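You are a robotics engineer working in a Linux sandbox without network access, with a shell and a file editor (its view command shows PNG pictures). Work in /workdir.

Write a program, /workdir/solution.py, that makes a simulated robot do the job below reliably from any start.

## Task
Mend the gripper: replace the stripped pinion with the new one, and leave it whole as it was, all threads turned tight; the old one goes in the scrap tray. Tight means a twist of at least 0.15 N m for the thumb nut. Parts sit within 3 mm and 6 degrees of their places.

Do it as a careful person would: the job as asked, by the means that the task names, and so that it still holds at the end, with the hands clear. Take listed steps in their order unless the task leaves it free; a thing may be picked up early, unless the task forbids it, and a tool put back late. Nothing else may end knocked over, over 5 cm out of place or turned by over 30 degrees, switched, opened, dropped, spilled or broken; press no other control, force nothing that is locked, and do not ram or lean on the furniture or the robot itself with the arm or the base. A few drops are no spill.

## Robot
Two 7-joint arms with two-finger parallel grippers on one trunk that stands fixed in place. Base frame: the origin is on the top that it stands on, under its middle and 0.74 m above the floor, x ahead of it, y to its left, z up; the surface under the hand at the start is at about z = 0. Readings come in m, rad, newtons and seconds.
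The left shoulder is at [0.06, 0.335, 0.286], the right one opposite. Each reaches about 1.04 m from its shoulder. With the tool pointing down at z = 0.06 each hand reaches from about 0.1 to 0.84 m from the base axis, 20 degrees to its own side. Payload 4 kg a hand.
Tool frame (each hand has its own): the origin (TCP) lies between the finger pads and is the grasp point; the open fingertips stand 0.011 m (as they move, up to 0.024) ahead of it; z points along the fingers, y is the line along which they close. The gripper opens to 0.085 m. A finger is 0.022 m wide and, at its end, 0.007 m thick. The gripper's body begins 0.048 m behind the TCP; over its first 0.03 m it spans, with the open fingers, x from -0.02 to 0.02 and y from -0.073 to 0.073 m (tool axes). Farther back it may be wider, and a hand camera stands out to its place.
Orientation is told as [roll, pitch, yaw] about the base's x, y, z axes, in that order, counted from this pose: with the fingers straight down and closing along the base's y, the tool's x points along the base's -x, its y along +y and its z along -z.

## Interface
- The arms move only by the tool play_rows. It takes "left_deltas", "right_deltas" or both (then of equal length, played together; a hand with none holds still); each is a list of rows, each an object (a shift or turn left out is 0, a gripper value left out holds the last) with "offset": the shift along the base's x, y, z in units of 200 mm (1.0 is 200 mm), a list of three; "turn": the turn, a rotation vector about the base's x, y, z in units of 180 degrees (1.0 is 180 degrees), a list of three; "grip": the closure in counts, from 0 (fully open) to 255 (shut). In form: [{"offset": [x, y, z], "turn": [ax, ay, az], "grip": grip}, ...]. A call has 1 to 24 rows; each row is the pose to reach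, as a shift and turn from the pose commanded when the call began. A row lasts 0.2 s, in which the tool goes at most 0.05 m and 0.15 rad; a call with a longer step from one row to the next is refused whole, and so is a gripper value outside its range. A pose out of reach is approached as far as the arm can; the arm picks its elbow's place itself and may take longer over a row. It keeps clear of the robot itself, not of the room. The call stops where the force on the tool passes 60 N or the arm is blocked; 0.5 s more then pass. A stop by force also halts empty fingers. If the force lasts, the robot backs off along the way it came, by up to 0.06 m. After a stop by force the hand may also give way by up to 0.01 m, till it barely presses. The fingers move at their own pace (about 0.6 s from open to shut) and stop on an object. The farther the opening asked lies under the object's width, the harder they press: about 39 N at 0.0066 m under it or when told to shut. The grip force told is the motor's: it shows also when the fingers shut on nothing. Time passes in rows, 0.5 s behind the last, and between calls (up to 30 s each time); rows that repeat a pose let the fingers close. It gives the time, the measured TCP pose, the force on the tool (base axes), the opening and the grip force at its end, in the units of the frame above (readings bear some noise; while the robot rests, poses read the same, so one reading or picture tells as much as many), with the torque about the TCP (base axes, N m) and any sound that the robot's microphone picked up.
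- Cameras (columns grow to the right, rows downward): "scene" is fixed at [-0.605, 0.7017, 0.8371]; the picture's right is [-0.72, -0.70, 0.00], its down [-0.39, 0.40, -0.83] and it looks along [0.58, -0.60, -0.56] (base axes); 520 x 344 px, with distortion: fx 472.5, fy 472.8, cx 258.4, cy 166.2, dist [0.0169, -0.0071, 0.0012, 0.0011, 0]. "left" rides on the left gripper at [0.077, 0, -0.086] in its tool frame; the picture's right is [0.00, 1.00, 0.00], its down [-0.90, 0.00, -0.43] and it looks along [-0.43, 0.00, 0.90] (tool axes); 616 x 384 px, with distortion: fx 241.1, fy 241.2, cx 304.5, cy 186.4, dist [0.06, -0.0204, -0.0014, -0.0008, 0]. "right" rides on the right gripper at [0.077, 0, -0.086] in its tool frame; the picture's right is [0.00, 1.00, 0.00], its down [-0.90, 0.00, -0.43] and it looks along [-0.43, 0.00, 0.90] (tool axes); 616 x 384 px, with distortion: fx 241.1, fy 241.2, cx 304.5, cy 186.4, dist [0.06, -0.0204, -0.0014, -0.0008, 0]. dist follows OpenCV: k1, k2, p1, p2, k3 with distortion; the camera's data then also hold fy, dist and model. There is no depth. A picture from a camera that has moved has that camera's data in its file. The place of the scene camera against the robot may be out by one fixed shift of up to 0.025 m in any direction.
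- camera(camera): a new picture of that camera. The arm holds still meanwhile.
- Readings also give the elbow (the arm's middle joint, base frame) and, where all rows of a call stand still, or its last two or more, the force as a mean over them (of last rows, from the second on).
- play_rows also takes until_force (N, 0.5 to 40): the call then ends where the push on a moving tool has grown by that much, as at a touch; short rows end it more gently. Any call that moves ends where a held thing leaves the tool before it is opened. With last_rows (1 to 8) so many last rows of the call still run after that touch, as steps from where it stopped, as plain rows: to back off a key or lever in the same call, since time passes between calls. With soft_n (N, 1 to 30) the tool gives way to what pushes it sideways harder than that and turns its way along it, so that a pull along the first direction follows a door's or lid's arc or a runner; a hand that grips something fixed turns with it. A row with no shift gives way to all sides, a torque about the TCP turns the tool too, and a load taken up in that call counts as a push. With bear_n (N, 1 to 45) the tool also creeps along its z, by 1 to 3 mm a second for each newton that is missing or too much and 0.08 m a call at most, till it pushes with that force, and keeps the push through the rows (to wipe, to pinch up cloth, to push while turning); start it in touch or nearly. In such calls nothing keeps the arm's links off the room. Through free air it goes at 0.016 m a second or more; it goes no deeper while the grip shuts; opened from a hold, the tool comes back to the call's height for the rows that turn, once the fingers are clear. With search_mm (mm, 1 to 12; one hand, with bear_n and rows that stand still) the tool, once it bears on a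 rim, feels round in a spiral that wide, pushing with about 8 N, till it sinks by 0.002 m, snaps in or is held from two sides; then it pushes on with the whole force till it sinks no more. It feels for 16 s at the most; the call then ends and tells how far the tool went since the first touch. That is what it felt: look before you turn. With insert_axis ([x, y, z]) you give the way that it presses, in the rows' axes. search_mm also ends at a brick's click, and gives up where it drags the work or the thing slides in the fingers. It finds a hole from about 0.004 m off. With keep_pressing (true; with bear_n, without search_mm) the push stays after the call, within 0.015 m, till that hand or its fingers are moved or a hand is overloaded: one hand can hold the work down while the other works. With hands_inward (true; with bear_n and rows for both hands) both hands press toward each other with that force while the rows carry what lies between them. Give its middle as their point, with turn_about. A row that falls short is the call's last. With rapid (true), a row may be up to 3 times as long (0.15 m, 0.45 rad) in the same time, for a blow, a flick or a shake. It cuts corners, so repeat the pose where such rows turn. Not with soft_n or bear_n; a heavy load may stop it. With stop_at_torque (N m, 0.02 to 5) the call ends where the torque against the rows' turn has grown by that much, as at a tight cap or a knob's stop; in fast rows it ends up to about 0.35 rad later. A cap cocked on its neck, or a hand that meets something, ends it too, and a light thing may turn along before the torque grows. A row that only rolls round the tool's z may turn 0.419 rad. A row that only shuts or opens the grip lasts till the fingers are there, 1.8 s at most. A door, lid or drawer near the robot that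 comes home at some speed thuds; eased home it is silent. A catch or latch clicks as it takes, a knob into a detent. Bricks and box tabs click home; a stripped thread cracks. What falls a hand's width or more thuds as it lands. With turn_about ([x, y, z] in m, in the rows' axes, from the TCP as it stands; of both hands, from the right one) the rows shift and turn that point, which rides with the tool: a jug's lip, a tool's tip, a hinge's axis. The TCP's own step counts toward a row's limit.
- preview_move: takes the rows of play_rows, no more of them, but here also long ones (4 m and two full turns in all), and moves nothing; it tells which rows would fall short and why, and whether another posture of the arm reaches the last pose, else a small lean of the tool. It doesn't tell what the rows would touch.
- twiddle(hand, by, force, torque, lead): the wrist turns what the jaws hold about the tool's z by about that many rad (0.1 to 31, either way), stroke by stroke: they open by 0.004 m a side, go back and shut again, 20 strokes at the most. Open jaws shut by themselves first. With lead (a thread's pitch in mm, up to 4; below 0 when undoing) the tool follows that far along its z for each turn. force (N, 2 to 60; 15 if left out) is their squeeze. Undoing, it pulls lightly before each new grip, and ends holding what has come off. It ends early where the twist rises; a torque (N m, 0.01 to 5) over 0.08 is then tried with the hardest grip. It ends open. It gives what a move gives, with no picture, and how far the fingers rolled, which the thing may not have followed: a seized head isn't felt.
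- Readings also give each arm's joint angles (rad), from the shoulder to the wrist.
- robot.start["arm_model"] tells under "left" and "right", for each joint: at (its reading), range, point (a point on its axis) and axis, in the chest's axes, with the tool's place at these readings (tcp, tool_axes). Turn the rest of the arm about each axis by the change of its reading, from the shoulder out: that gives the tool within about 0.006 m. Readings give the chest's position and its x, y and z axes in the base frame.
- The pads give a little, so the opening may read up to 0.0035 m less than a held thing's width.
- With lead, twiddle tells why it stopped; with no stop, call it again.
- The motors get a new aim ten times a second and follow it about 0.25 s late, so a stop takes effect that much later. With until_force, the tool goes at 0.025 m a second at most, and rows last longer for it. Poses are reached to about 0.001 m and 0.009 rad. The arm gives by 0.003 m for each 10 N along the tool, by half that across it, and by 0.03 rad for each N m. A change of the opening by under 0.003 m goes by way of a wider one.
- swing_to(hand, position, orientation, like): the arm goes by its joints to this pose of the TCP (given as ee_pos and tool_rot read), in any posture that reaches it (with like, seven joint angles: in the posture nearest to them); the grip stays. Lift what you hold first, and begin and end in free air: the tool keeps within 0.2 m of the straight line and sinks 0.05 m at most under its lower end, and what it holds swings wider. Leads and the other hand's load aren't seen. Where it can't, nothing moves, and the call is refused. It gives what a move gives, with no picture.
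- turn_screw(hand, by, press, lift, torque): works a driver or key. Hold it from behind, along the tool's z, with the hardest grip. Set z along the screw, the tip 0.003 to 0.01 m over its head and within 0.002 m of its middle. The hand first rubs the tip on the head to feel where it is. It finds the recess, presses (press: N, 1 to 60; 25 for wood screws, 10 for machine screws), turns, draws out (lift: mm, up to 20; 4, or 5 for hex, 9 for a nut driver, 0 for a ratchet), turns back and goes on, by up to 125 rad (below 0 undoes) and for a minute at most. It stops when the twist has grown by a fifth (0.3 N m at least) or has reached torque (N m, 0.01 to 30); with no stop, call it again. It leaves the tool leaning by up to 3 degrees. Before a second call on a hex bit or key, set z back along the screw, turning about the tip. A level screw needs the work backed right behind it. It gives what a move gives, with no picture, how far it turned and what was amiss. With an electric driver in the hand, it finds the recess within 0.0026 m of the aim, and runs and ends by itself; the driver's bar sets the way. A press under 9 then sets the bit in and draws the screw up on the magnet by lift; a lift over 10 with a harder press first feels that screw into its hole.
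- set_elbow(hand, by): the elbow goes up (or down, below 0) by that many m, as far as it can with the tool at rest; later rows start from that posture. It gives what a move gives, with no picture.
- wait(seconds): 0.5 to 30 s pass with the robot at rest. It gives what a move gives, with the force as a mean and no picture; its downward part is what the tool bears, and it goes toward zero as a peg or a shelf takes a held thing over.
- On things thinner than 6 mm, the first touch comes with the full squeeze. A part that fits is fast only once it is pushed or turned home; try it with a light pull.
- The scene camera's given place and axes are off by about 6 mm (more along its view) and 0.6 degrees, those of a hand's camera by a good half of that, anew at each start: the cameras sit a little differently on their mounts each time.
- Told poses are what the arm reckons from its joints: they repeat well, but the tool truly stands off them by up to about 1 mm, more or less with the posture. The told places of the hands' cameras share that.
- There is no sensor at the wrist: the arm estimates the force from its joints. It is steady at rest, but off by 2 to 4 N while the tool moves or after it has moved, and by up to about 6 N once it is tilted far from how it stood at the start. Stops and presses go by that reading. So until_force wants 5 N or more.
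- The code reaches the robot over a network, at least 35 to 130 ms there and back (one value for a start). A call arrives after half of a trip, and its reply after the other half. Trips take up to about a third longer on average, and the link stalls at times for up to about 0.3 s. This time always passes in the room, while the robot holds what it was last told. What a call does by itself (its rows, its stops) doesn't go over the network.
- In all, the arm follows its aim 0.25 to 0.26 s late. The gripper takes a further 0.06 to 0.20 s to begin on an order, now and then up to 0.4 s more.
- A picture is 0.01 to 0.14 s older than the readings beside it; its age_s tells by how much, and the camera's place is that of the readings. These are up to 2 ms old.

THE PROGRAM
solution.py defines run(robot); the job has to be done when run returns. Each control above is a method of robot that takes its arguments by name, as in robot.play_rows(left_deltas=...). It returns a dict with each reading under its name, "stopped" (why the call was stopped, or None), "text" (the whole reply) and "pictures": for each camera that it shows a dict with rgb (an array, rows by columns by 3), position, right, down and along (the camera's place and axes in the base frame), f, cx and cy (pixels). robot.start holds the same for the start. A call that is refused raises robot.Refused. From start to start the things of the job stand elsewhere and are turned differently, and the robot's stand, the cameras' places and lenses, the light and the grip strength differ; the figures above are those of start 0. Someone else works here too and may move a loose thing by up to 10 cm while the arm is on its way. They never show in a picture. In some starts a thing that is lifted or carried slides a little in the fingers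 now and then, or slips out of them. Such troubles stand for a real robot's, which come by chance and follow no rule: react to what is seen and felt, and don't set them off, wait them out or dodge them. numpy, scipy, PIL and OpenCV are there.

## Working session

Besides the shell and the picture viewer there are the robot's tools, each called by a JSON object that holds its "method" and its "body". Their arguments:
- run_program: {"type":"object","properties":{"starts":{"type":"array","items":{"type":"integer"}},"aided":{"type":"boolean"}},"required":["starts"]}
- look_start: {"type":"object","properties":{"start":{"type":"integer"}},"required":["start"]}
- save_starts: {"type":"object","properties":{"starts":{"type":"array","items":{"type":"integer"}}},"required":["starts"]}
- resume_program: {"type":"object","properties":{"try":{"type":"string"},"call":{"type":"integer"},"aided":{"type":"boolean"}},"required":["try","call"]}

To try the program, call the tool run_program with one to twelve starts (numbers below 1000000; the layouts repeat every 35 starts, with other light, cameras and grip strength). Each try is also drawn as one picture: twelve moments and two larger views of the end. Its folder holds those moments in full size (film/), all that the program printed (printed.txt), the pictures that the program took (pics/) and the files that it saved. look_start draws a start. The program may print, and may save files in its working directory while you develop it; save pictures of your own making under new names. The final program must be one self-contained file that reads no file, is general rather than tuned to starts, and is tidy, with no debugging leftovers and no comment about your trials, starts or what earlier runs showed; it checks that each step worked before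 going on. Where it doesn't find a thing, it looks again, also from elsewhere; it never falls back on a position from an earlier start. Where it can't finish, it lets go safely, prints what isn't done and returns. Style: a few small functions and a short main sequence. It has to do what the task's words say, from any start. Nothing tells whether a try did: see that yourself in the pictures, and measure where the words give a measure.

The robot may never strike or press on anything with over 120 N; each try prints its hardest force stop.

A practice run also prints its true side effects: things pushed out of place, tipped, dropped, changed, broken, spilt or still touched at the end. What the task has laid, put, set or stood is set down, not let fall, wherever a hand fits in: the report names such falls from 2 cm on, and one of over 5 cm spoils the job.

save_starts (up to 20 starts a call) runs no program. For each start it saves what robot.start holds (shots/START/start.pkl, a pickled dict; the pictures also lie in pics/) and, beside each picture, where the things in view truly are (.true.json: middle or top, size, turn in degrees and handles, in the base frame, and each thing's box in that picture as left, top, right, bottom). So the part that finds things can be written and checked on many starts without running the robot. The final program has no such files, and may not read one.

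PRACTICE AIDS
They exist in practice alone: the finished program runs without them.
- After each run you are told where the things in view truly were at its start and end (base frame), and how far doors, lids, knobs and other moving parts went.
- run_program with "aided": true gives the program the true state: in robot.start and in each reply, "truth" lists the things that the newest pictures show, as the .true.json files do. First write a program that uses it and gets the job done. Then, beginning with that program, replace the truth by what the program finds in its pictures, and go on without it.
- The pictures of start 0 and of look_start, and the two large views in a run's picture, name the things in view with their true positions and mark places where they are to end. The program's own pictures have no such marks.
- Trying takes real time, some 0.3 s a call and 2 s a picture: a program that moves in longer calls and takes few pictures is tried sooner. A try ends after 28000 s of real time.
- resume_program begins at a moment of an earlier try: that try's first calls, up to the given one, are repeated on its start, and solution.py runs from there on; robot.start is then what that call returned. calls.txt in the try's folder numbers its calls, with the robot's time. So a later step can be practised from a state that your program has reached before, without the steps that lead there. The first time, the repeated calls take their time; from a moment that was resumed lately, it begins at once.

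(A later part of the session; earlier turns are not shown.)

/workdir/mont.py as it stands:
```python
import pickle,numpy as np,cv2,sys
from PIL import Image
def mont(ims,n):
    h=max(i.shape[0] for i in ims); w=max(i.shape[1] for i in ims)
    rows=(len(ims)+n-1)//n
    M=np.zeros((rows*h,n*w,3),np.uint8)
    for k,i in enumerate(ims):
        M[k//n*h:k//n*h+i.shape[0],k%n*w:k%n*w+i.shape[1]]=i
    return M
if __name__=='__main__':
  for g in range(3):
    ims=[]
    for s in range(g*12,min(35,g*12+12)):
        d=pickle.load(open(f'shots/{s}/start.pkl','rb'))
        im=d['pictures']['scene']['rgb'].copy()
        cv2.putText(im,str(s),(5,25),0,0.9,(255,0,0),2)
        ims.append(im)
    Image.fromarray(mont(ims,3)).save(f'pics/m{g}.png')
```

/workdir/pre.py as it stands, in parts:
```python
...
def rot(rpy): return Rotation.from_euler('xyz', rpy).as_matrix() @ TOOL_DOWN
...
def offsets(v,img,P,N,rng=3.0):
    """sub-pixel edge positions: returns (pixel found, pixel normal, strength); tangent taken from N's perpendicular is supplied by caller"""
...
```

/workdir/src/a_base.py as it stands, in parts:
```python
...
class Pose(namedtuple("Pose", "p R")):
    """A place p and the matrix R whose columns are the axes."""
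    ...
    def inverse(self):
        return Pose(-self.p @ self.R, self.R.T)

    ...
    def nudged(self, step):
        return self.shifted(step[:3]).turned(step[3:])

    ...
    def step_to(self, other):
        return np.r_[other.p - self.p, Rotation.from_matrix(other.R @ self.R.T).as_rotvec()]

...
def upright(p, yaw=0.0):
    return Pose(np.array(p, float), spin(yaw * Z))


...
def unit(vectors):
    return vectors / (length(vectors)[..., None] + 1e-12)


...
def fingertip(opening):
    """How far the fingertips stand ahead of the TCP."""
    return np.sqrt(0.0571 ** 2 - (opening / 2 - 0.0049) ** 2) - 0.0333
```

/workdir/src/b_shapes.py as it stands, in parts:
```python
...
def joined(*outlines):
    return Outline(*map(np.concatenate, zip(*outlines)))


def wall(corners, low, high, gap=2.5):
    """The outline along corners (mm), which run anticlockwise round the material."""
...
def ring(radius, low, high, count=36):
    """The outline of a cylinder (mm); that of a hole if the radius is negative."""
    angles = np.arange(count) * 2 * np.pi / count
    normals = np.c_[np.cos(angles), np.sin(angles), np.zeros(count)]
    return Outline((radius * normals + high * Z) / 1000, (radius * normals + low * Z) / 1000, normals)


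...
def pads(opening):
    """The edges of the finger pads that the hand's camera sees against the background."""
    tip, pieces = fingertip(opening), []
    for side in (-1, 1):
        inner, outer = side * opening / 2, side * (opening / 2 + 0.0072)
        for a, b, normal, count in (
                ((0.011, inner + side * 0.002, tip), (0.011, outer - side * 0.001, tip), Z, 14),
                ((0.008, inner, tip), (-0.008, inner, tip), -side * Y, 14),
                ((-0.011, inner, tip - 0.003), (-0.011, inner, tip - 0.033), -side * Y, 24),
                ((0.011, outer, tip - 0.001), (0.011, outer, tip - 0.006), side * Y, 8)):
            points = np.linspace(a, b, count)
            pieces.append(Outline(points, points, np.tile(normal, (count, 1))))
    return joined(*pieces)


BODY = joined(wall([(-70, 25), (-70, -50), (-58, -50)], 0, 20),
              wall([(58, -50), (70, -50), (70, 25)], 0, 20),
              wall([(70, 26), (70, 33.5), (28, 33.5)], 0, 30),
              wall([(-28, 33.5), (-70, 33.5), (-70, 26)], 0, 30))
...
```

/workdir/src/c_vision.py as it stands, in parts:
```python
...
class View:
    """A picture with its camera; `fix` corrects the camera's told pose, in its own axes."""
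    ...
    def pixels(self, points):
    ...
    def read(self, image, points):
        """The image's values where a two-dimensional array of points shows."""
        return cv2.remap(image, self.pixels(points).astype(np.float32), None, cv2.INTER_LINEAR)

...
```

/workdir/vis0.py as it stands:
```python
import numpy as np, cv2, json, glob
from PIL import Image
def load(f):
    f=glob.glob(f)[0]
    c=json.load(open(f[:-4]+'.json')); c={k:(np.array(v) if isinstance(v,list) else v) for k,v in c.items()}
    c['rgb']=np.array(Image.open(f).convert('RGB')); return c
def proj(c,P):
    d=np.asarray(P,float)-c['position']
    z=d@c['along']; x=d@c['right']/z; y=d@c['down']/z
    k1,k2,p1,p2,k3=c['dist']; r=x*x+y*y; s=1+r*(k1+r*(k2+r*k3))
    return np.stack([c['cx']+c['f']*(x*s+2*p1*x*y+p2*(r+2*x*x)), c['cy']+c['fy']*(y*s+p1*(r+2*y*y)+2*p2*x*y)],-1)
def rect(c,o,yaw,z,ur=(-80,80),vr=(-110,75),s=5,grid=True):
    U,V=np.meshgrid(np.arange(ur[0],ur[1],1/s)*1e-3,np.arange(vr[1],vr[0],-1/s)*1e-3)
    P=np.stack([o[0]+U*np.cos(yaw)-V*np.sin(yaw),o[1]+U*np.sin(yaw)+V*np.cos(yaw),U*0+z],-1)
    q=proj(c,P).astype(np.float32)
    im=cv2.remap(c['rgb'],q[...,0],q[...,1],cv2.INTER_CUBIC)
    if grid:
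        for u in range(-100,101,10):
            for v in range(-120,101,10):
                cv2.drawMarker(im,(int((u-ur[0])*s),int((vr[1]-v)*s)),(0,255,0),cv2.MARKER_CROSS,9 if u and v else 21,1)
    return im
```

{"method": "run_program", "body": {"starts": [0,10,14,29,16,8], "aided": true}}

```text
start 0: the program ran to its end; ended at 47 s after 43 calls; force stops 0; side effects: none; picture: runs/018_start0/film.png
truly, at the start (base frame, m): gripper body middle [0.207, -0.061, 0.025], turned -78.0 degrees; short rack finger middle [0.151, -0.093, 0.025], turned -78.0 degrees; long rack finger middle [0.162, -0.05, 0.025], turned -78.0 degrees; new pinion middle [0.154, -0.287, 0.012], turned 72.0 degrees; window cover middle [0.2, -0.062, 0.036], turned -78.0 degrees; thumb nut middle [0.195, -0.036, 0.047], turned -78.0 degrees; thumb nut middle [0.206, -0.089, 0.047], turned -78.0 degrees; stripped pinion middle [0.2, -0.062, 0.032], turned -78.0 degrees; scrap tray top [0.02, 0.184, 0.004], turned -87.0 degrees; leaflet middle [0.46, -0.137, 0.133], turned -84.0 degrees; calculator middle [0.483, 0.45, 0.01], turned -98.0 degrees
truly, at the end (base frame, m): gripper body middle [0.207, -0.061, 0.025], turned -78.0 degrees; short rack finger middle [0.151, -0.093, 0.025], turned -78.0 degrees; long rack finger middle [0.162, -0.05, 0.025], turned -78.0 degrees; new pinion middle [0.154, -0.287, 0.012], turned 72.0 degrees; window cover middle [0.2, -0.062, 0.036], turned -78.0 degrees; thumb nut middle [0.195, -0.036, 0.047], turned -78.0 degrees; thumb nut middle [0.206, -0.089, 0.047], turned -78.0 degrees; stripped pinion middle [0.2, -0.062, 0.032], turned -78.0 degrees; scrap tray top [0.02, 0.184, 0.004], turned -87.0 degrees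; leaflet middle [0.46, -0.137, 0.133], turned -84.0 degrees; scrap tray middle [0.02, 0.184, 0.015], turned -87.0 degrees

start 10: the program ran to its end; ended at 52 s after 43 calls; force stops 0; side effects: none; picture: runs/018_start10/film.png
truly, at the start (base frame, m): gripper body middle [0.177, -0.011, 0.025], turned -66.0 degrees; short rack finger middle [0.13, -0.053, 0.025], turned -66.0 degrees; long rack finger middle [0.132, -0.01, 0.025], turned -66.0 degrees; new pinion middle [0.113, -0.167, 0.012], turned 75.0 degrees; window cover middle [0.171, -0.013, 0.036], turned -66.0 degrees; thumb nut middle [0.161, 0.011, 0.047], turned -66.0 degrees; thumb nut middle [0.182, -0.038, 0.047], turned -66.0 degrees; stripped pinion middle [0.171, -0.013, 0.032], turned -66.0 degrees; scrap tray top [0.185, 0.182, 0.004], turned -119.0 degrees; leaflet middle [0.421, -0.112, 0.133], turned -87.0 degrees; calculator middle [0.484, 0.45, 0.01], turned -98.0 degrees; scrap tray middle [0.185, 0.182, 0.015], turned -119.0 degrees
truly, at the end (base frame, m): gripper body middle [0.177, -0.011, 0.025], turned -66.0 degrees; short rack finger middle [0.13, -0.053, 0.025], turned -66.0 degrees; long rack finger middle [0.132, -0.01, 0.025], turned -66.0 degrees; new pinion middle [0.113, -0.167, 0.012], turned 75.0 degrees; window cover middle [0.171, -0.013, 0.036], turned -66.0 degrees; thumb nut middle [0.161, 0.011, 0.047], turned -66.0 degrees; thumb nut middle [0.182, -0.038, 0.047], turned -66.0 degrees; stripped pinion middle [0.171, -0.013, 0.032], turned -66.0 degrees; scrap tray top [0.185, 0.182, 0.004], turned -119.0 degrees; scrap tray middle [0.185, 0.182, 0.015], turned -119.0 degrees; leaflet middle [0.421, -0.112, 0.133], turned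 -87.0 degrees

start 14: the program ran to its end; ended at 50 s after 43 calls; force stops 0; side effects: none; picture: runs/018_start14/film.png
truly, at the start (base frame, m): gripper body middle [0.195, -0.023, 0.025], turned -115.0 degrees; short rack finger middle [0.132, -0.014, 0.025], turned -115.0 degrees; long rack finger middle [0.166, 0.013, 0.025], turned -115.0 degrees; new pinion middle [0.022, -0.214, 0.012], turned 42.0 degrees; window cover middle [0.189, -0.02, 0.036], turned -115.0 degrees; thumb nut middle [0.201, 0.005, 0.047], turned -115.0 degrees; thumb nut middle [0.178, -0.044, 0.047], turned -115.0 degrees; stripped pinion middle [0.189, -0.02, 0.032], turned -115.0 degrees; scrap tray top [0.214, 0.259, 0.004], turned -91.0 degrees; leaflet middle [0.444, -0.023, 0.133], turned -84.0 degrees; scrap tray middle [0.214, 0.259, 0.015], turned -91.0 degrees; calculator middle [0.483, 0.55, 0.01], turned -98.0 degrees
truly, at the end (base frame, m): gripper body middle [0.195, -0.023, 0.025], turned -115.0 degrees; short rack finger middle [0.132, -0.014, 0.025], turned -115.0 degrees; long rack finger middle [0.166, 0.013, 0.025], turned -115.0 degrees; new pinion middle [0.022, -0.214, 0.012], turned 42.0 degrees; window cover middle [0.189, -0.02, 0.036], turned -115.0 degrees; thumb nut middle [0.201, 0.005, 0.047], turned -115.0 degrees; thumb nut middle [0.178, -0.044, 0.047], turned -115.0 degrees; stripped pinion middle [0.189, -0.02, 0.032], turned -115.0 degrees; scrap tray top [0.214, 0.259, 0.004], turned -91.0 degrees; leaflet middle [0.444, -0.023, 0.133], turned -84.0 degrees; scrap tray middle [0.214, 0.259, 0.015], turned -91.0 degrees; hex key set middle [0.504, -0.54, 0.014], turned 115.0 degrees

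start 29: the program ran to its end; ended at 52 s after 43 calls; force stops 0; side effects: none; picture: runs/018_start29/film.png
truly, at the start (base frame, m): gripper body middle [0.198, -0.018, 0.025], turned -70.0 degrees; short rack finger middle [0.148, -0.057, 0.025], turned -70.0 degrees; long rack finger middle [0.152, -0.014, 0.025], turned -70.0 degrees; new pinion middle [0.233, -0.221, 0.012], turned 55.0 degrees; window cover middle [0.192, -0.02, 0.036], turned -70.0 degrees; thumb nut middle [0.183, 0.005, 0.047], turned -70.0 degrees; thumb nut middle [0.201, -0.045, 0.047], turned -70.0 degrees; stripped pinion middle [0.192, -0.02, 0.032], turned -70.0 degrees; scrap tray top [0.057, 0.183, 0.004], turned -124.0 degrees; leaflet middle [0.444, -0.035, 0.133], turned -95.0 degrees; calculator middle [0.483, 0.45, 0.01], turned -98.0 degrees
truly, at the end (base frame, m): gripper body middle [0.198, -0.018, 0.025], turned -70.0 degrees; short rack finger middle [0.148, -0.057, 0.025], turned -70.0 degrees; long rack finger middle [0.152, -0.014, 0.025], turned -70.0 degrees; new pinion middle [0.233, -0.221, 0.012], turned 55.0 degrees; window cover middle [0.192, -0.02, 0.036], turned -70.0 degrees; thumb nut middle [0.183, 0.005, 0.047], turned -70.0 degrees; thumb nut middle [0.201, -0.045, 0.047], turned -70.0 degrees; stripped pinion middle [0.192, -0.02, 0.032], turned -70.0 degrees; scrap tray top [0.057, 0.183, 0.004], turned -124.0 degrees; leaflet middle [0.444, -0.035, 0.133], turned -95.0 degrees; scrap tray middle [0.057, 0.183, 0.015], turned -124.0 degrees

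start 16: the program ran to its end; ended at 52 s after 43 calls; force stops 0; side effects: none; picture: runs/018_start16/film.png
truly, at the start (base frame, m): gripper body middle [0.179, -0.07, 0.025], turned -140.0 degrees; short rack finger middle [0.125, -0.036, 0.025], turned -140.0 degrees; long rack finger middle [0.167, -0.025, 0.025], turned -140.0 degrees; new pinion middle [0.073, -0.202, 0.012], turned 112.0 degrees; window cover middle [0.175, -0.065, 0.036], turned -140.0 degrees; thumb nut middle [0.196, -0.047, 0.047], turned -140.0 degrees; thumb nut middle [0.154, -0.082, 0.047], turned -140.0 degrees; stripped pinion middle [0.175, -0.065, 0.032], turned -140.0 degrees; scrap tray top [0.245, 0.288, 0.004], turned -72.0 degrees; leaflet middle [0.449, -0.052, 0.133], turned -101.0 degrees; hex key set middle [0.504, -0.54, 0.014], turned 115.0 degrees; scrap tray middle [0.245, 0.288, 0.015], turned -72.0 degrees
truly, at the end (base frame, m): gripper body middle [0.179, -0.07, 0.025], turned -140.0 degrees; short rack finger middle [0.125, -0.036, 0.025], turned -140.0 degrees; long rack finger middle [0.167, -0.025, 0.025], turned -140.0 degrees; new pinion middle [0.073, -0.202, 0.012], turned 112.0 degrees; window cover middle [0.175, -0.065, 0.036], turned -140.0 degrees; thumb nut middle [0.196, -0.047, 0.047], turned -140.0 degrees; thumb nut middle [0.154, -0.082, 0.047], turned -140.0 degrees; stripped pinion middle [0.175, -0.065, 0.032], turned -140.0 degrees; scrap tray top [0.245, 0.288, 0.004], turned -72.0 degrees; leaflet middle [0.449, -0.052, 0.133], turned -101.0 degrees; scrap tray middle [0.245, 0.288, 0.015], turned -72.0 degrees; hex key set middle [0.504, -0.54, 0.014], turned 115.0 degrees

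start 8: the program ran to its end; ended at 50 s after 43 calls; force stops 0; side effects: none; picture: runs/018_start8/film.png
truly, at the start (base frame, m): gripper body middle [0.171, -0.061, 0.025], turned -89.0 degrees; short rack finger middle [0.11, -0.082, 0.025], turned -89.0 degrees; long rack finger middle [0.129, -0.043, 0.025], turned -89.0 degrees; new pinion middle [0.106, -0.206, 0.012], turned 70.0 degrees; window cover middle [0.164, -0.062, 0.036], turned -89.0 degrees; thumb nut middle [0.164, -0.035, 0.047], turned -89.0 degrees; thumb nut middle [0.165, -0.089, 0.047], turned -89.0 degrees; stripped pinion middle [0.164, -0.062, 0.032], turned -89.0 degrees; leaflet middle [0.445, -0.111, 0.133], turned -84.0 degrees; scrap tray middle [0.196, 0.187, 0.015], turned -101.0 degrees; calculator middle [0.483, 0.45, 0.01], turned -98.0 degrees; hex key set middle [0.504, -0.64, 0.014], turned 115.0 degrees
truly, at the end (base frame, m): gripper body middle [0.171, -0.061, 0.025], turned -89.0 degrees; short rack finger middle [0.11, -0.082, 0.025], turned -89.0 degrees; long rack finger middle [0.129, -0.043, 0.025], turned -89.0 degrees; new pinion middle [0.106, -0.206, 0.012], turned 70.0 degrees; window cover middle [0.164, -0.062, 0.036], turned -89.0 degrees; thumb nut middle [0.164, -0.035, 0.047], turned -89.0 degrees; thumb nut middle [0.165, -0.089, 0.047], turned -89.0 degrees; stripped pinion middle [0.164, -0.062, 0.032], turned -89.0 degrees; scrap tray top [0.196, 0.187, 0.004], turned -101.0 degrees; leaflet middle [0.445, -0.111, 0.133], turned -84.0 degrees; scrap tray middle [0.196, 0.187, 0.015], turned -101.0 degrees
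```

```bash
cd /workdir && python3 - <<'E'
import re
s=open('src/b_shapes.py').read()
s=s.replace("(opening / 2 + 0.0072)","(opening / 2 + 0.0082)").replace("0.011,","0.0097,").replace("0.008, inner","0.006, inner")
open('src/b_shapes.py','w').write(s)
E
cat > t.py <<'E'
from pre import *
for s in (0,14,16):
    D=pickle.load(open(f'runs/018_start{s}/D.pkl','rb'))
    b=[t for d in D for t in d['truth'] if t['name']=='window cover'][0]; dev=upright([*b['centre'][:2],0],np.radians(b['yaw']))
    print(s)
    for d in D:
        v=View(d['pic']); tool=Pose(np.array(d['p']),rot(d['rpy'])); m=tool.inverse()@v.told
        e=Pose(*d['cmd']).step_to(tool)*1000
        P,q=fit(v,[('dark',pads(d['w']))],tool,(1,1,1,0,0,0),(10,5,2.5))
        P,q=fit(v,[('dark',pads(d['w']))],P,(1,1,1,0,0,10),(1.5,.8))
        fix=v.told.inverse()@tool@P.inverse()@v.told
        cam=P.inverse()@v.told
        v2=View(d['pic'],fix); v2.open[int(v2.pixels(tool.at([.0097,0,fingertip(d['w'])]))[1])-2:]=0
        B,qb=fit(v2,[('pale',BODY)],dev,(1,1,0,0,0,12))
        st=dev.step_to(B)
        print(d['tag'].ljust(5),d['w'],'err',e,'mount',m.p*1000,'cam',cam.p*1000,round(np.degrees(tool.step_to(P)[5]),2),round(q,2),'dev',st[:2]*1000,round(np.degrees(st[5]),2),round(qb,2))
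E
python3 t.py
```

```text
0
far   0.0852 err [ 0.5   0.4   0.5  -0.   -2.   -3.59] mount [ 76.67   0.33 -85.95] cam [ 84.75   3.58 -92.13] -0.05 0.47 dev [-11.32  -7.94] 0.44 0.85
high  0.0852 err [ 0.1  -0.6  -0.1   1.89  0.67  1.17] mount [ 76.57  -0.42 -85.65] cam [ 80.19   1.1  -86.63] -0.2 0.84 dev [1.81 1.46] 0.11 1.0
view  0.0852 err [-0.36  0.06  0.2   0.83 -3.91 -2.24] mount [ 76.9   -0.12 -85.8 ] cam [ 80.4    1.08 -86.63] -0.24 0.66 dev [1.51 0.62] 0.08 1.0
view  0.0524 err [ 0.04  0.26 -0.3   0.83 -3.91 -2.24] mount [ 76.96   0.1  -85.9 ] cam [ 80.52   1.3  -86.5 ] -0.05 0.64 dev [1.7 0.8] -0.14 1.0
view  0.0364 err [ 0.04 -0.14 -0.2   0.83 -3.91 -2.24] mount [ 76.82  -0.24 -85.9 ] cam [ 80.35   0.42 -86.06] -0.66 0.72 dev [1.69 0.83] 0.48 1.0
view  0.0284 err [ 0.04 -0.24 -0.2   0.83 -3.91 -2.24] mount [ 76.72  -0.26 -85.9 ] cam [ 69.62   1.26 -62.28] -0.04 0.41 dev [-6.73 12.72] -0.12 0.83
view  0.0852 err [ 0.08  0.15  0.5   0.    0.   -2.83] mount [ 76.68  -0.05 -85.7 ] cam [ 80.35   1.09 -86.41] -0.26 0.81 dev [1.28 1.11] 0.05 1.0
view  0.0852 err [ 0.38  0.11 -0.1   1.22  2.55  3.18] mount [ 76.84   0.32 -85.95] cam [ 80.38   1.13 -86.58] -0.26 0.69 dev [1.8  0.79] 0.1 1.0
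view  0.0852 err [0.03 0.25 0.2  1.93 0.53 0.36] mount [ 76.97   0.17 -85.8 ] cam [ 80.41   0.68 -86.49] -0.39 0.71 dev [1.2  1.71] 0.32 0.98
servo 0.0852 err [ 0.5  -0.1   0.2   3.35 -1.34 -2.24] mount [ 76.7    0.27 -85.53] cam [ 80.34   1.08 -86.67] -0.32 0.67 dev [1.69 1.12] 0.03 1.0
servo 0.0852 err [ 0.1  -0.1   0.3   3.55 -2.32 -3.24] mount [ 76.74  -0.09 -85.73] cam [ 80.38   0.86 -86.64] -0.4 0.7 dev [2.11 1.13] -0.32 1.0
corr  0.0852 err [ 0.1   0.    0.4   2.58 -2.52 -3.24] mount [ 76.73  -0.11 -85.95] cam [ 80.33   1.01 -86.73] -0.32 0.7 dev [1.96 1.03] -0.29 1.0
corr  0.0852 err [ 0.1   0.1   0.5   2.58 -2.52 -3.24] mount [ 76.73  -0.11 -85.95] cam [ 80.31   0.98 -86.72] -0.33 0.7 dev [1.68 1.18] 0.0 1.0
corr  0.0852 err [ 0.1   0.2   0.6   2.58 -2.52 -3.24] mount [ 76.73  -0.11 -85.85] cam [ 80.32   0.98 -86.71] -0.32 0.69 dev [1.94 1.07] -0.27 1.0
servo 0.0852 err [-0.11  0.01  0.3   2.58 -2.52 -3.24] mount [ 76.83  -0.09 -85.75] cam [ 80.38   0.81 -86.42] -0.36 0.59 dev [1.61 0.96] 0.14 1.0
corr  0.0852 err [-0.33  0.12  0.5   2.58 -2.52 -3.24] mount [ 76.73  -0.11 -85.95] cam [ 80.31   0.84 -86.68] -0.37 0.58 dev [1.61 0.92] 0.17 1.0
corr  0.0852 err [-0.54  0.43 -0.6   2.58 -2.52 -3.24] mount [ 76.77  -0.31 -86.15] cam [ 80.3    0.86 -86.7 ] -0.36 0.6 dev [1.83 1.22] -0.17 1.0
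corr  0.0852 err [-0.15 -0.06  0.4   0.83 -3.91 -3.24] mount [ 77.    -0.18 -85.9 ] cam [ 80.33   0.64 -86.23] -0.43 0.57 dev [1.53 1.  ] 0.23 1.0
14
far   0.0851 err [ 0.2   0.3   0.    1.99 -4.   -3.59] mount [ 76.85   0.15 -85.79] cam [ 80.83   6.48 -92.09] 0.86 0.48 dev [-1.75 -4.31] -1.11 0.99
high  0.0851 err [-0.1  -0.3   0.3   2.9  -2.14 -3.34] mount [ 76.63  -0.17 -86.15] cam [ 76.53   3.39 -86.36] 0.71 0.84 dev [0.8  2.18] -0.44 1.0
view  0.0851 err [ 0.22  0.11 -0.2   0.55 -3.56  1.53] mount [ 76.91  -0.   -85.95] cam [ 76.36   3.36 -86.44] 0.53 0.69 dev [1.41 0.5 ] -0.5 1.0
view  0.0525 err [-0.88 -0.09  0.4   0.    0.   -0.46] mount [ 76.86  -0.13 -85.7 ] cam [ 76.88   3.42 -86.79] 0.66 0.65 dev [1.24 0.28] -0.6 1.0
view  0.0363 err [-0.18  0.41  0.1   0.    0.   -0.46] mount [ 77.04  -0.21 -85.8 ] cam [ 67.22   2.21 -63.04] 0.03 0.36 dev [-2.15  4.2 ] -0.07 0.58
view  0.0284 err [-0.18  0.31  0.1   0.    0.   -0.46] mount [ 76.95  -0.17 -85.7 ] cam [ 65.7    2.56 -60.55] 0.35 0.4 dev [ 2.42 15.57] -0.31 0.82
view  0.0851 err [-0.1   0.19 -0.3  -3.56  0.6   2.66] mount [ 77.01  -0.5  -85.65] cam [ 76.71   3.26 -86.93] 0.57 0.78 dev [1.26 0.19] -0.57 1.0
view  0.0851 err [ 0.15 -0.2  -0.1  -0.94 -0.34  3.66] mount [ 76.89   0.31 -85.62] cam [ 76.74   3.55 -86.95] 0.57 0.67 dev [1.61 0.24] -0.61 1.0
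view  0.0848 err [-0.65 -0.07 -0.4   1.38  2.47 -2.16] mount [ 76.89   0.   -86.05] cam [ 76.43   3.45 -86.45] 0.61 0.72 dev [0.72 0.42] -0.56 1.0
servo 0.0851 err [-0.1  -0.1   0.2  -3.51 -2.78 -1.46] mount [ 77.02  -0.1  -85.65] cam [ 76.77   2.97 -86.83] 0.43 0.7 dev [1.74 0.48] -0.38 1.0
servo 0.0851 err [-0.6   0.   -0.1   0.    0.    1.54] mount [ 76.81   0.16 -86.  ] cam [ 76.73   3.22 -86.93] 0.45 0.68 dev [1.33 0.07] -0.42 1.0
corr  0.0851 err [ 0.4   0.5   0.1  -2.66 -0.97  1.54] mount [ 77.08  -0.28 -85.55] cam [ 76.83   3.31 -86.79] 0.51 0.71 dev [1.29 0.13] -0.47 1.0
corr  0.0851 err [ 0.4   0.1   0.3  -0.84 -1.81  1.54] mount [ 76.96  -0.41 -85.6 ] cam [ 76.69   3.37 -86.84] 0.53 0.69 dev [1.47 0.44] -0.64 1.0
corr  0.0851 err [-0.3   0.1   0.1  -0.84 -1.81  1.54] mount [ 76.69  -0.29 -86.  ] cam [ 76.69   3.22 -86.96] 0.45 0.71 dev [1.27 0.02] -0.41 1.0
servo 0.0851 err [-0.59  0.57  0.2  -0.84 -1.81  1.54] mount [ 77.    -0.32 -85.7 ] cam [ 76.72   3.4  -86.96] 0.59 0.62 dev [1.24 0.44] -0.57 1.0
corr  0.0851 err [-0.28  0.54  0.3  -0.84 -1.81  1.54] mount [ 77.04  -0.23 -86.  ] cam [ 76.61   3.54 -87.06] 0.65 0.62 dev [1.83 0.48] -0.75 1.0
corr  0.0848 err [-0.07  0.51  0.2  -0.84 -1.81  1.54] mount [ 77.13  -0.27 -86.  ] cam [ 76.3    3.32 -86.33] 0.54 0.62 dev [1.41 0.27] -0.48 1.0
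corr  0.0851 err [ 0.24  0.48  0.3  -2.66 -0.97  1.54] mount [ 77.31  -0.27 -85.75] cam [ 76.75   3.6  -86.91] 0.67 0.59 dev [1.83 0.51] -0.75 1.0
16
far   0.0851 err [ 0.2  0.3 -0.4  2.  -4.   1.6] mount [ 76.94   0.05 -85.89] cam [ 75.88  -6.11 -87.77] -0.42 0.77 dev [ 1.37 -3.54] 0.47 0.98
high  0.0851 err [-0.2  -0.1   0.3   3.84  1.1  -0.75] mount [ 76.9   -0.53 -85.61] cam [ 75.87  -6.94 -87.75] -0.64 0.72 dev [-2.91 -0.89] 0.55 1.0
view  0.0851 err [-0.58  0.22  0.6  -2.17 -0.52 -0.13] mount [ 77.    -0.52 -85.52] cam [ 75.56  -6.83 -87.98] -0.67 0.78 dev [-0.68 -0.68] 0.71 1.0
view  0.0525 err [-0.18 -0.08  0.   -2.17 -0.52 -0.13] mount [ 76.79  -0.43 -85.92] cam [ 75.78  -6.97 -88.31] -0.74 0.74 dev [-1.26 -0.85] 0.69 1.0
view  0.0363 err [-0.08  0.22 -0.2  -2.17 -0.52 -0.13] mount [ 76.7    0.14 -85.82] cam [ 66.18  -5.24 -63.92] -0.15 0.37 dev [0.14 6.39] 0.08 0.61
view  0.0284 err [-0.08  0.22 -0.2  -2.17 -0.52 -0.13] mount [ 76.7    0.14 -85.72] cam [ 65.34  -6.07 -62.36] -0.84 0.43 dev [2.97 8.74] 0.8 0.35
view  0.0851 err [ 0.03  0.09  0.3  -5.38  0.17 -4.74] mount [ 76.71  -0.15 -85.65] cam [ 75.78  -6.47 -88.42] -0.45 0.95 dev [-0.87 -0.46] 0.41 1.0
view  0.0851 err [ 0.29 -0.03 -0.2  -3.03  3.29 -0.75] mount [ 77.05   0.33 -85.95] cam [ 76.17  -6.64 -88.14] -0.78 0.69 dev [-0.74 -0.16] 0.86 0.98
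view  0.0851 err [ 0.25 -0.27  0.2  -2.93 -0.63  1.44] mount [ 76.88   0.33 -85.7 ] cam [ 76.12  -5.95 -88.28] -0.43 0.63 dev [ 1.64 -0.13] 0.5 1.0
servo 0.0851 err [-0.1   0.7   0.   -4.1   1.79 -5.13] mount [ 77.29  -0.48 -85.79] cam [ 75.91  -6.8  -88.31] -0.49 0.78 dev [-0.74 -0.33] 0.35 1.0
servo 0.0851 err [-0.5  -0.8   0.1  -1.29  1.53 -0.13] mount [ 76.31   0.57 -85.45] cam [ 75.88  -6.81 -88.37] -0.7 0.77 dev [-0.22 -1.79] 0.88 0.93
corr  0.0851 err [ 0.4   0.   -0.3  -3.46  1.02 -2.13] mount [ 77.29  -0.19 -86.27] cam [ 75.87  -6.82 -88.37] -0.55 0.77 dev [-0.21 -1.  ] 0.36 1.0
corr  0.0851 err [ 0.1   0.2  -0.7  -3.46  1.02 -2.13] mount [ 76.84  -0.43 -86.07] cam [ 75.9   -6.78 -88.34] -0.54 0.78 dev [-0.53 -0.83] 0.41 1.0
corr  0.0851 err [-0.2   0.4  -0.1  -3.46  1.02 -2.13] mount [ 76.77  -0.36 -86.17] cam [ 75.88  -6.84 -88.31] -0.57 0.78 dev [-0.57 -0.79] 0.43 1.0
servo 0.0851 err [-0.12  0.46 -0.3  -1.28  1.53 -2.13] mount [ 77.17  -0.3  -86.15] cam [ 75.95  -6.75 -88.32] -0.63 0.71 dev [-0.33 -0.44] 0.43 1.0
corr  0.0851 err [ 0.47  0.01 -0.2  -3.46  1.02 -2.13] mount [ 76.93  -0.23 -85.67] cam [ 75.93  -7.17 -88.27] -0.75 0.67 dev [-0.29 -0.66] 0.54 1.0
corr  0.0851 err [-0.55 -0.53 -0.4  -3.46  1.02 -2.13] mount [ 76.58  -0.13 -86.07] cam [ 75.9   -6.89 -88.36] -0.65 0.71 dev [-0.59 -1.11] 0.44 1.0
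corr  0.0851 err [-0.67 -0.28 -0.5  -3.46  1.02 -2.13] mount [ 76.71  -0.28 -85.97] cam [ 75.93  -7.01 -88.3 ] -0.69 0.7 dev [-0.36 -0.71] 0.5 1.0
```

```bash
cd /workdir && cat > ba.py <<'E'
from pre import *
from scipy.optimize import least_squares
def body(g):
    U,F,B,h1,h2=70+g[0],-50+g[1],33.5+g[2],20+g[3],30+g[4]
    return joined(wall([(-U, 25), (-U, F), (-58, F)], 0, h1),wall([(58, F), (U, F), (U, 25)], 0, h1),wall([(U, 26), (U, B), (28, B)], 0, h2),wall([(-28, B), (-U, B), (-U, 26)], 0, h2))
def measure(v,img,P,T,N,r):
    t=unit(v.pixels(P+1e-4*T)-v.pixels(P)); n=t[:,::-1]*[1,-1]; n*=np.sign(((v.pixels(P+1e-4*N)-v.pixels(P))*n).sum(1))[:,None]
    f,st=offsets(v,img,P,n,r); return f,n,st
def solve(s,free_geo=True,verbose=True):
    D=[d for d in pickle.load(open(f'runs/018_start{s}/D.pkl','rb')) if d['tag'] in ('far','high','view')]
    b=[t for d in D for t in d['truth'] if t['name']=='window cover'][0]; dev0=upright([*b['centre'][:2],0],np.radians(b['yaw']))
    V=[View(d['pic']) for d in D]; tools=[Pose(np.array(d['p']),rot(d['rpy'])) for d in D]
    I=upright((0,0,0))
    mount=I.nudged(np.mean([I.step_to(t.inverse()@v.told) for t,v in zip(tools,V)],0))
    P,q=fit(V[1],[('dark',pads(D[1]['w']))],V[1].told@mount.inverse(),(1,1,1,0,0,0),(10,5,2.5,1))
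    fix0=I.step_to(mount.inverse()@P.inverse()@V[1].told)
    x=np.r_[fix0,np.zeros(3),np.zeros(5),np.zeros(4)]
    nut=joined(*[Outline(o.upper+[u,0,0],o.lower+[u,0,0],o.normal) for u in (-.027,.027) for o in [ring(12,40,54)]])
    def parts(x,v):
        v.camera=v.told@I.nudged(x[:6]); dev=dev0.nudged(np.r_[x[6:8],0,0,0,x[8]])
        bore=ring(-3+x[16]*1e3,44,44)
        n2=Outline(nut.upper+nut.normal*x[14]+[0,0,x[15]],nut.lower+nut.normal*x[14],nut.normal)
        return dev,[('pale',body(x[9:14]*1e3)),('dark',n2)]
    for r in (4,2.5,1.5):
        M=[]
        for v,d,t in zip(V,D,tools):
            dev,ps=parts(x,v); row=v.pixels(t.at([.0097,0,fingertip(d['w'])]))[1]-3; m=[]
            for c,o in ps:
                facing=np.sum((dev.inverse().at(v.camera.p)-o.upper)*o.normal,1)>0
                P=dev.at(np.where(facing[:,None],o.lower,o.upper)); N=o.normal@dev.R.T
                f,n,st=measure(v,v.mix(c),P,np.cross(Z,N),N,r); q=v.pixels(P)
                ok=(st>.04)&(q[:,1]>5)&((q[:,1]<row)|((np.abs(q[:,0]-305)<35)&(d['w']>.08)&(q[:,1]<330)))
                if c=='dark': ok&=~facing
                m.append((facing,f,n,ok))
            M.append(m)
        def res(x):
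            out=[]
            for v,m in zip(V,M):
                dev,ps=parts(x,v)
                for (c,o),(facing,f,n,ok) in zip(ps,m):
                    out.append((((v.pixels(dev.at(np.where(facing[:,None],o.lower,o.upper)))-f)*n).sum(1))[ok])
            return np.concatenate(out+[x[9:]*(300 if free_geo else 1e5)])
        R=least_squares(res,x,loss='soft_l1',f_scale=.15,x_scale=1e-3); x=R.x
    if verbose:
        print(s,'fix',x[:3]*1e3,np.degrees(x[3:6]),'dev',x[6:8]*1e3,np.degrees(x[8]).round(2),'geo',x[9:16]*1e3,'res',np.median(np.abs(R.fun)).round(3))
    return D,V,mount,I.nudged(x[:6]),dev0.nudged(np.r_[x[6:8],0,0,0,x[8]])
if __name__=='__main__':
  for s in (0,10,14,29,16,8):
    D,V,mount,fix,dev=solve(s)
    out=[]
    for d,v in zip(D,V):
        if d['w']<.05: continue
        tool=v.told@mount.inverse()
        P,q=fit(v,[('dark',pads(d['w']))],tool,(1,1,1,0,0,10),(2.5,1.5,.8)); st=tool.step_to(P)
        out.append([*(st[:3]@tool.R*1e3),np.degrees(st[5])])
    print('   fingers vs BA',np.median(out[1:],0),np.std(out[1:],0))
E
python3 ba.py
```

```text
Traceback (most recent call last):
  File "/workdir/ba.py", line 49, in <module>
    D,V,mount,fix,dev=solve(s)
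                      ~~~~~^^^
  File "/workdir/ba.py", line 43, in solve
    R=least_squares(res,x,loss='soft_l1',f_scale=.15,x_scale=1e-3); x=R.x
  File "/workdir/ba.py", line 41, in res
    out.append((((v.pixels(dev.at(np.where(facing[:,None],o.lower,o.upper)))-f)*n).sum(1))[ok])
                                  ~~~~~~~~^^^^^^^^^^^^^^^^^^^^^^^^^^^^^^^^
ValueError: operands could not be broadcast together with shapes (110,1) (112,3) (112,3) 
```

```bash
cd /workdir && python3 - <<'E'
s=open('ba.py').read()
a=s.index('def body'); b=s.index('def measure')
s=s[:a]+'''def body(g):
    n=BODY.normal; sh=(np.abs(n[:,:1])*g[0]+(n[:,1:2]<-.5)*(-g[1])+(n[:,1:2]>.5)*g[2])*n/1000
    dz=np.where(BODY.upper[:,2:]>.025,g[4],g[3])*Z/1000
    return Outline(BODY.upper+sh+dz,BODY.lower+sh,n)
'''+s[b:]
s=s.replace("        bore=ring(-3+x[16]*1e3,44,44)\n","")
open('ba.py','w').write(s)
E
python3 ba.py
```

```text
0 fix [ 0.91 -3.19  1.16] [ 0.18  0.21 -0.43] dev [0.78 1.03] 0.37 geo [-0.16  0.29  0.46 -2.99 -1.59 -0.12 -3.2 ] res 0.123
   fingers vs BA [-0.94  0.19  3.42  0.22] [0.07 0.02 0.06 0.12]
10 fix [ -0.72 -11.75  23.28] [-0.18  0.12 -0.01] dev [ 0.13 -0.04] -0.17 geo [  0.1   -0.15   0.59 -30.47 -29.16  -0.21 -30.74] res 0.108
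   fingers vs BA [-1.62  3.65 -1.37 -1.02] [2.32 2.55 2.67 2.  ]
14 fix [ 3.33 -6.3  17.17] [ 0.41 -0.17  0.63] dev [0.47 0.58] -0.56 geo [ -0.09   0.1    0.61 -19.01 -17.95  -0.07 -19.08] res 0.19
   fingers vs BA [ 2.4   0.72 10.52 -0.08] [1.69 2.51 4.97 3.09]
29 fix [  0.12 -11.86  22.24] [-0.33  0.43  0.02] dev [-0.3  0. ] 0.53 geo [ -0.1    0.04   0.45 -29.61 -28.34  -0.07 -29.82] res 0.173
   fingers vs BA [-1.23 -3.81  0.81  1.59] [2.19 3.96 1.7  1.53]
16 fix [-5.53  1.27  0.99] [-0.2  -0.12 -0.56] dev [-0.21  0.34] 0.47 geo [-0.09  0.1   0.47 -1.91 -0.7   0.03 -2.02] res 0.17
   fingers vs BA [-0.94  0.17  2.65  0.13] [0.14 0.03 0.22 0.11]
8 fix [ -0.72 -11.71  18.31] [-0.   -0.09 -0.04] dev [-0.13  0.06] -0.04 geo [  0.03   0.02   0.44 -20.33 -18.76  -0.09 -20.21] res 0.187
   fingers vs BA [ 2.67  0.13  6.38 -2.2 ] [4.93 2.21 3.32 2.4 ]
```

```bash
cd /workdir && python3 - <<'E'
s=open('ba.py').read()
s=s.replace("[x[9:]*(300 if free_geo else 1e5)]","[x[9:]*(300 if free_geo else 1e5),x[[12,15]]*1e5]")
s=s.replace("fit(V[1],[('dark',pads(D[1]['w']))],V[1].told@mount.inverse(),(1,1,1,0,0,0),(10,5,2.5,1))","fit(V[2],[('dark',pads(D[2]['w']))],V[2].told@mount.inverse(),(1,1,1,0,0,0),(6,4,2.5,1))").replace("P.inverse()@V[1].told","P.inverse()@V[2].told")
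open('ba.py','w').write(s)
E
python3 ba.py
```

```text
0 fix [ 0.95 -1.9  -1.45] [ 0.19  0.21 -0.48] dev [0.74 1.01] 0.42 geo [-0.2   0.32  0.38  0.    1.59 -0.17 -0.  ] res 0.105
   fingers vs BA [-0.98  0.25  0.52  0.28] [0.07 0.02 0.05 0.12]
10 fix [-0.48  1.59 -4.27] [-0.14  0.    0.19] dev [0.15 0.01] -0.4 geo [ 0.09 -0.15  0.6   0.    1.43 -0.24 -0.  ] res 0.111
   fingers vs BA [-0.83 -0.14 -0.2  -0.19] [0.04 0.08 0.43 0.23]
14 fix [3.35 1.94 0.09] [ 0.43 -0.15  0.48] dev [0.46 0.6 ] -0.41 geo [-0.13  0.16  0.54 -0.    1.22 -0.09 -0.  ] res 0.187
   fingers vs BA [-0.88  0.14  0.58  0.07] [0.16 0.02 0.23 0.08]
29 fix [ 0.1   1.11 -3.94] [-0.26  0.37  0.2 ] dev [-0.25  0.02] 0.34 geo [-0.32  0.17  0.37  0.    1.27 -0.14 -0.  ] res 0.12
   fingers vs BA [-1.07  0.1   1.22 -0.09] [0.08 0.02 0.2  0.07]
16 fix [-5.49  2.12 -0.63] [-0.19 -0.13 -0.58] dev [-0.2   0.34] 0.49 geo [-0.14  0.12  0.41 -0.    1.34 -0.   -0.  ] res 0.179
   fingers vs BA [-1.01  0.21  0.85  0.14] [0.14 0.03 0.23 0.11]
8 fix [-0.78 -2.89  0.54] [ 0.05 -0.07 -0.1 ] dev [-0.12  0.09] 0.03 geo [-0.19  0.2   0.38 -0.    1.45 -0.12 -0.  ] res 0.176
   fingers vs BA [-1.24  0.41  0.9   0.14] [0.42 0.05 0.09 0.4 ]
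```

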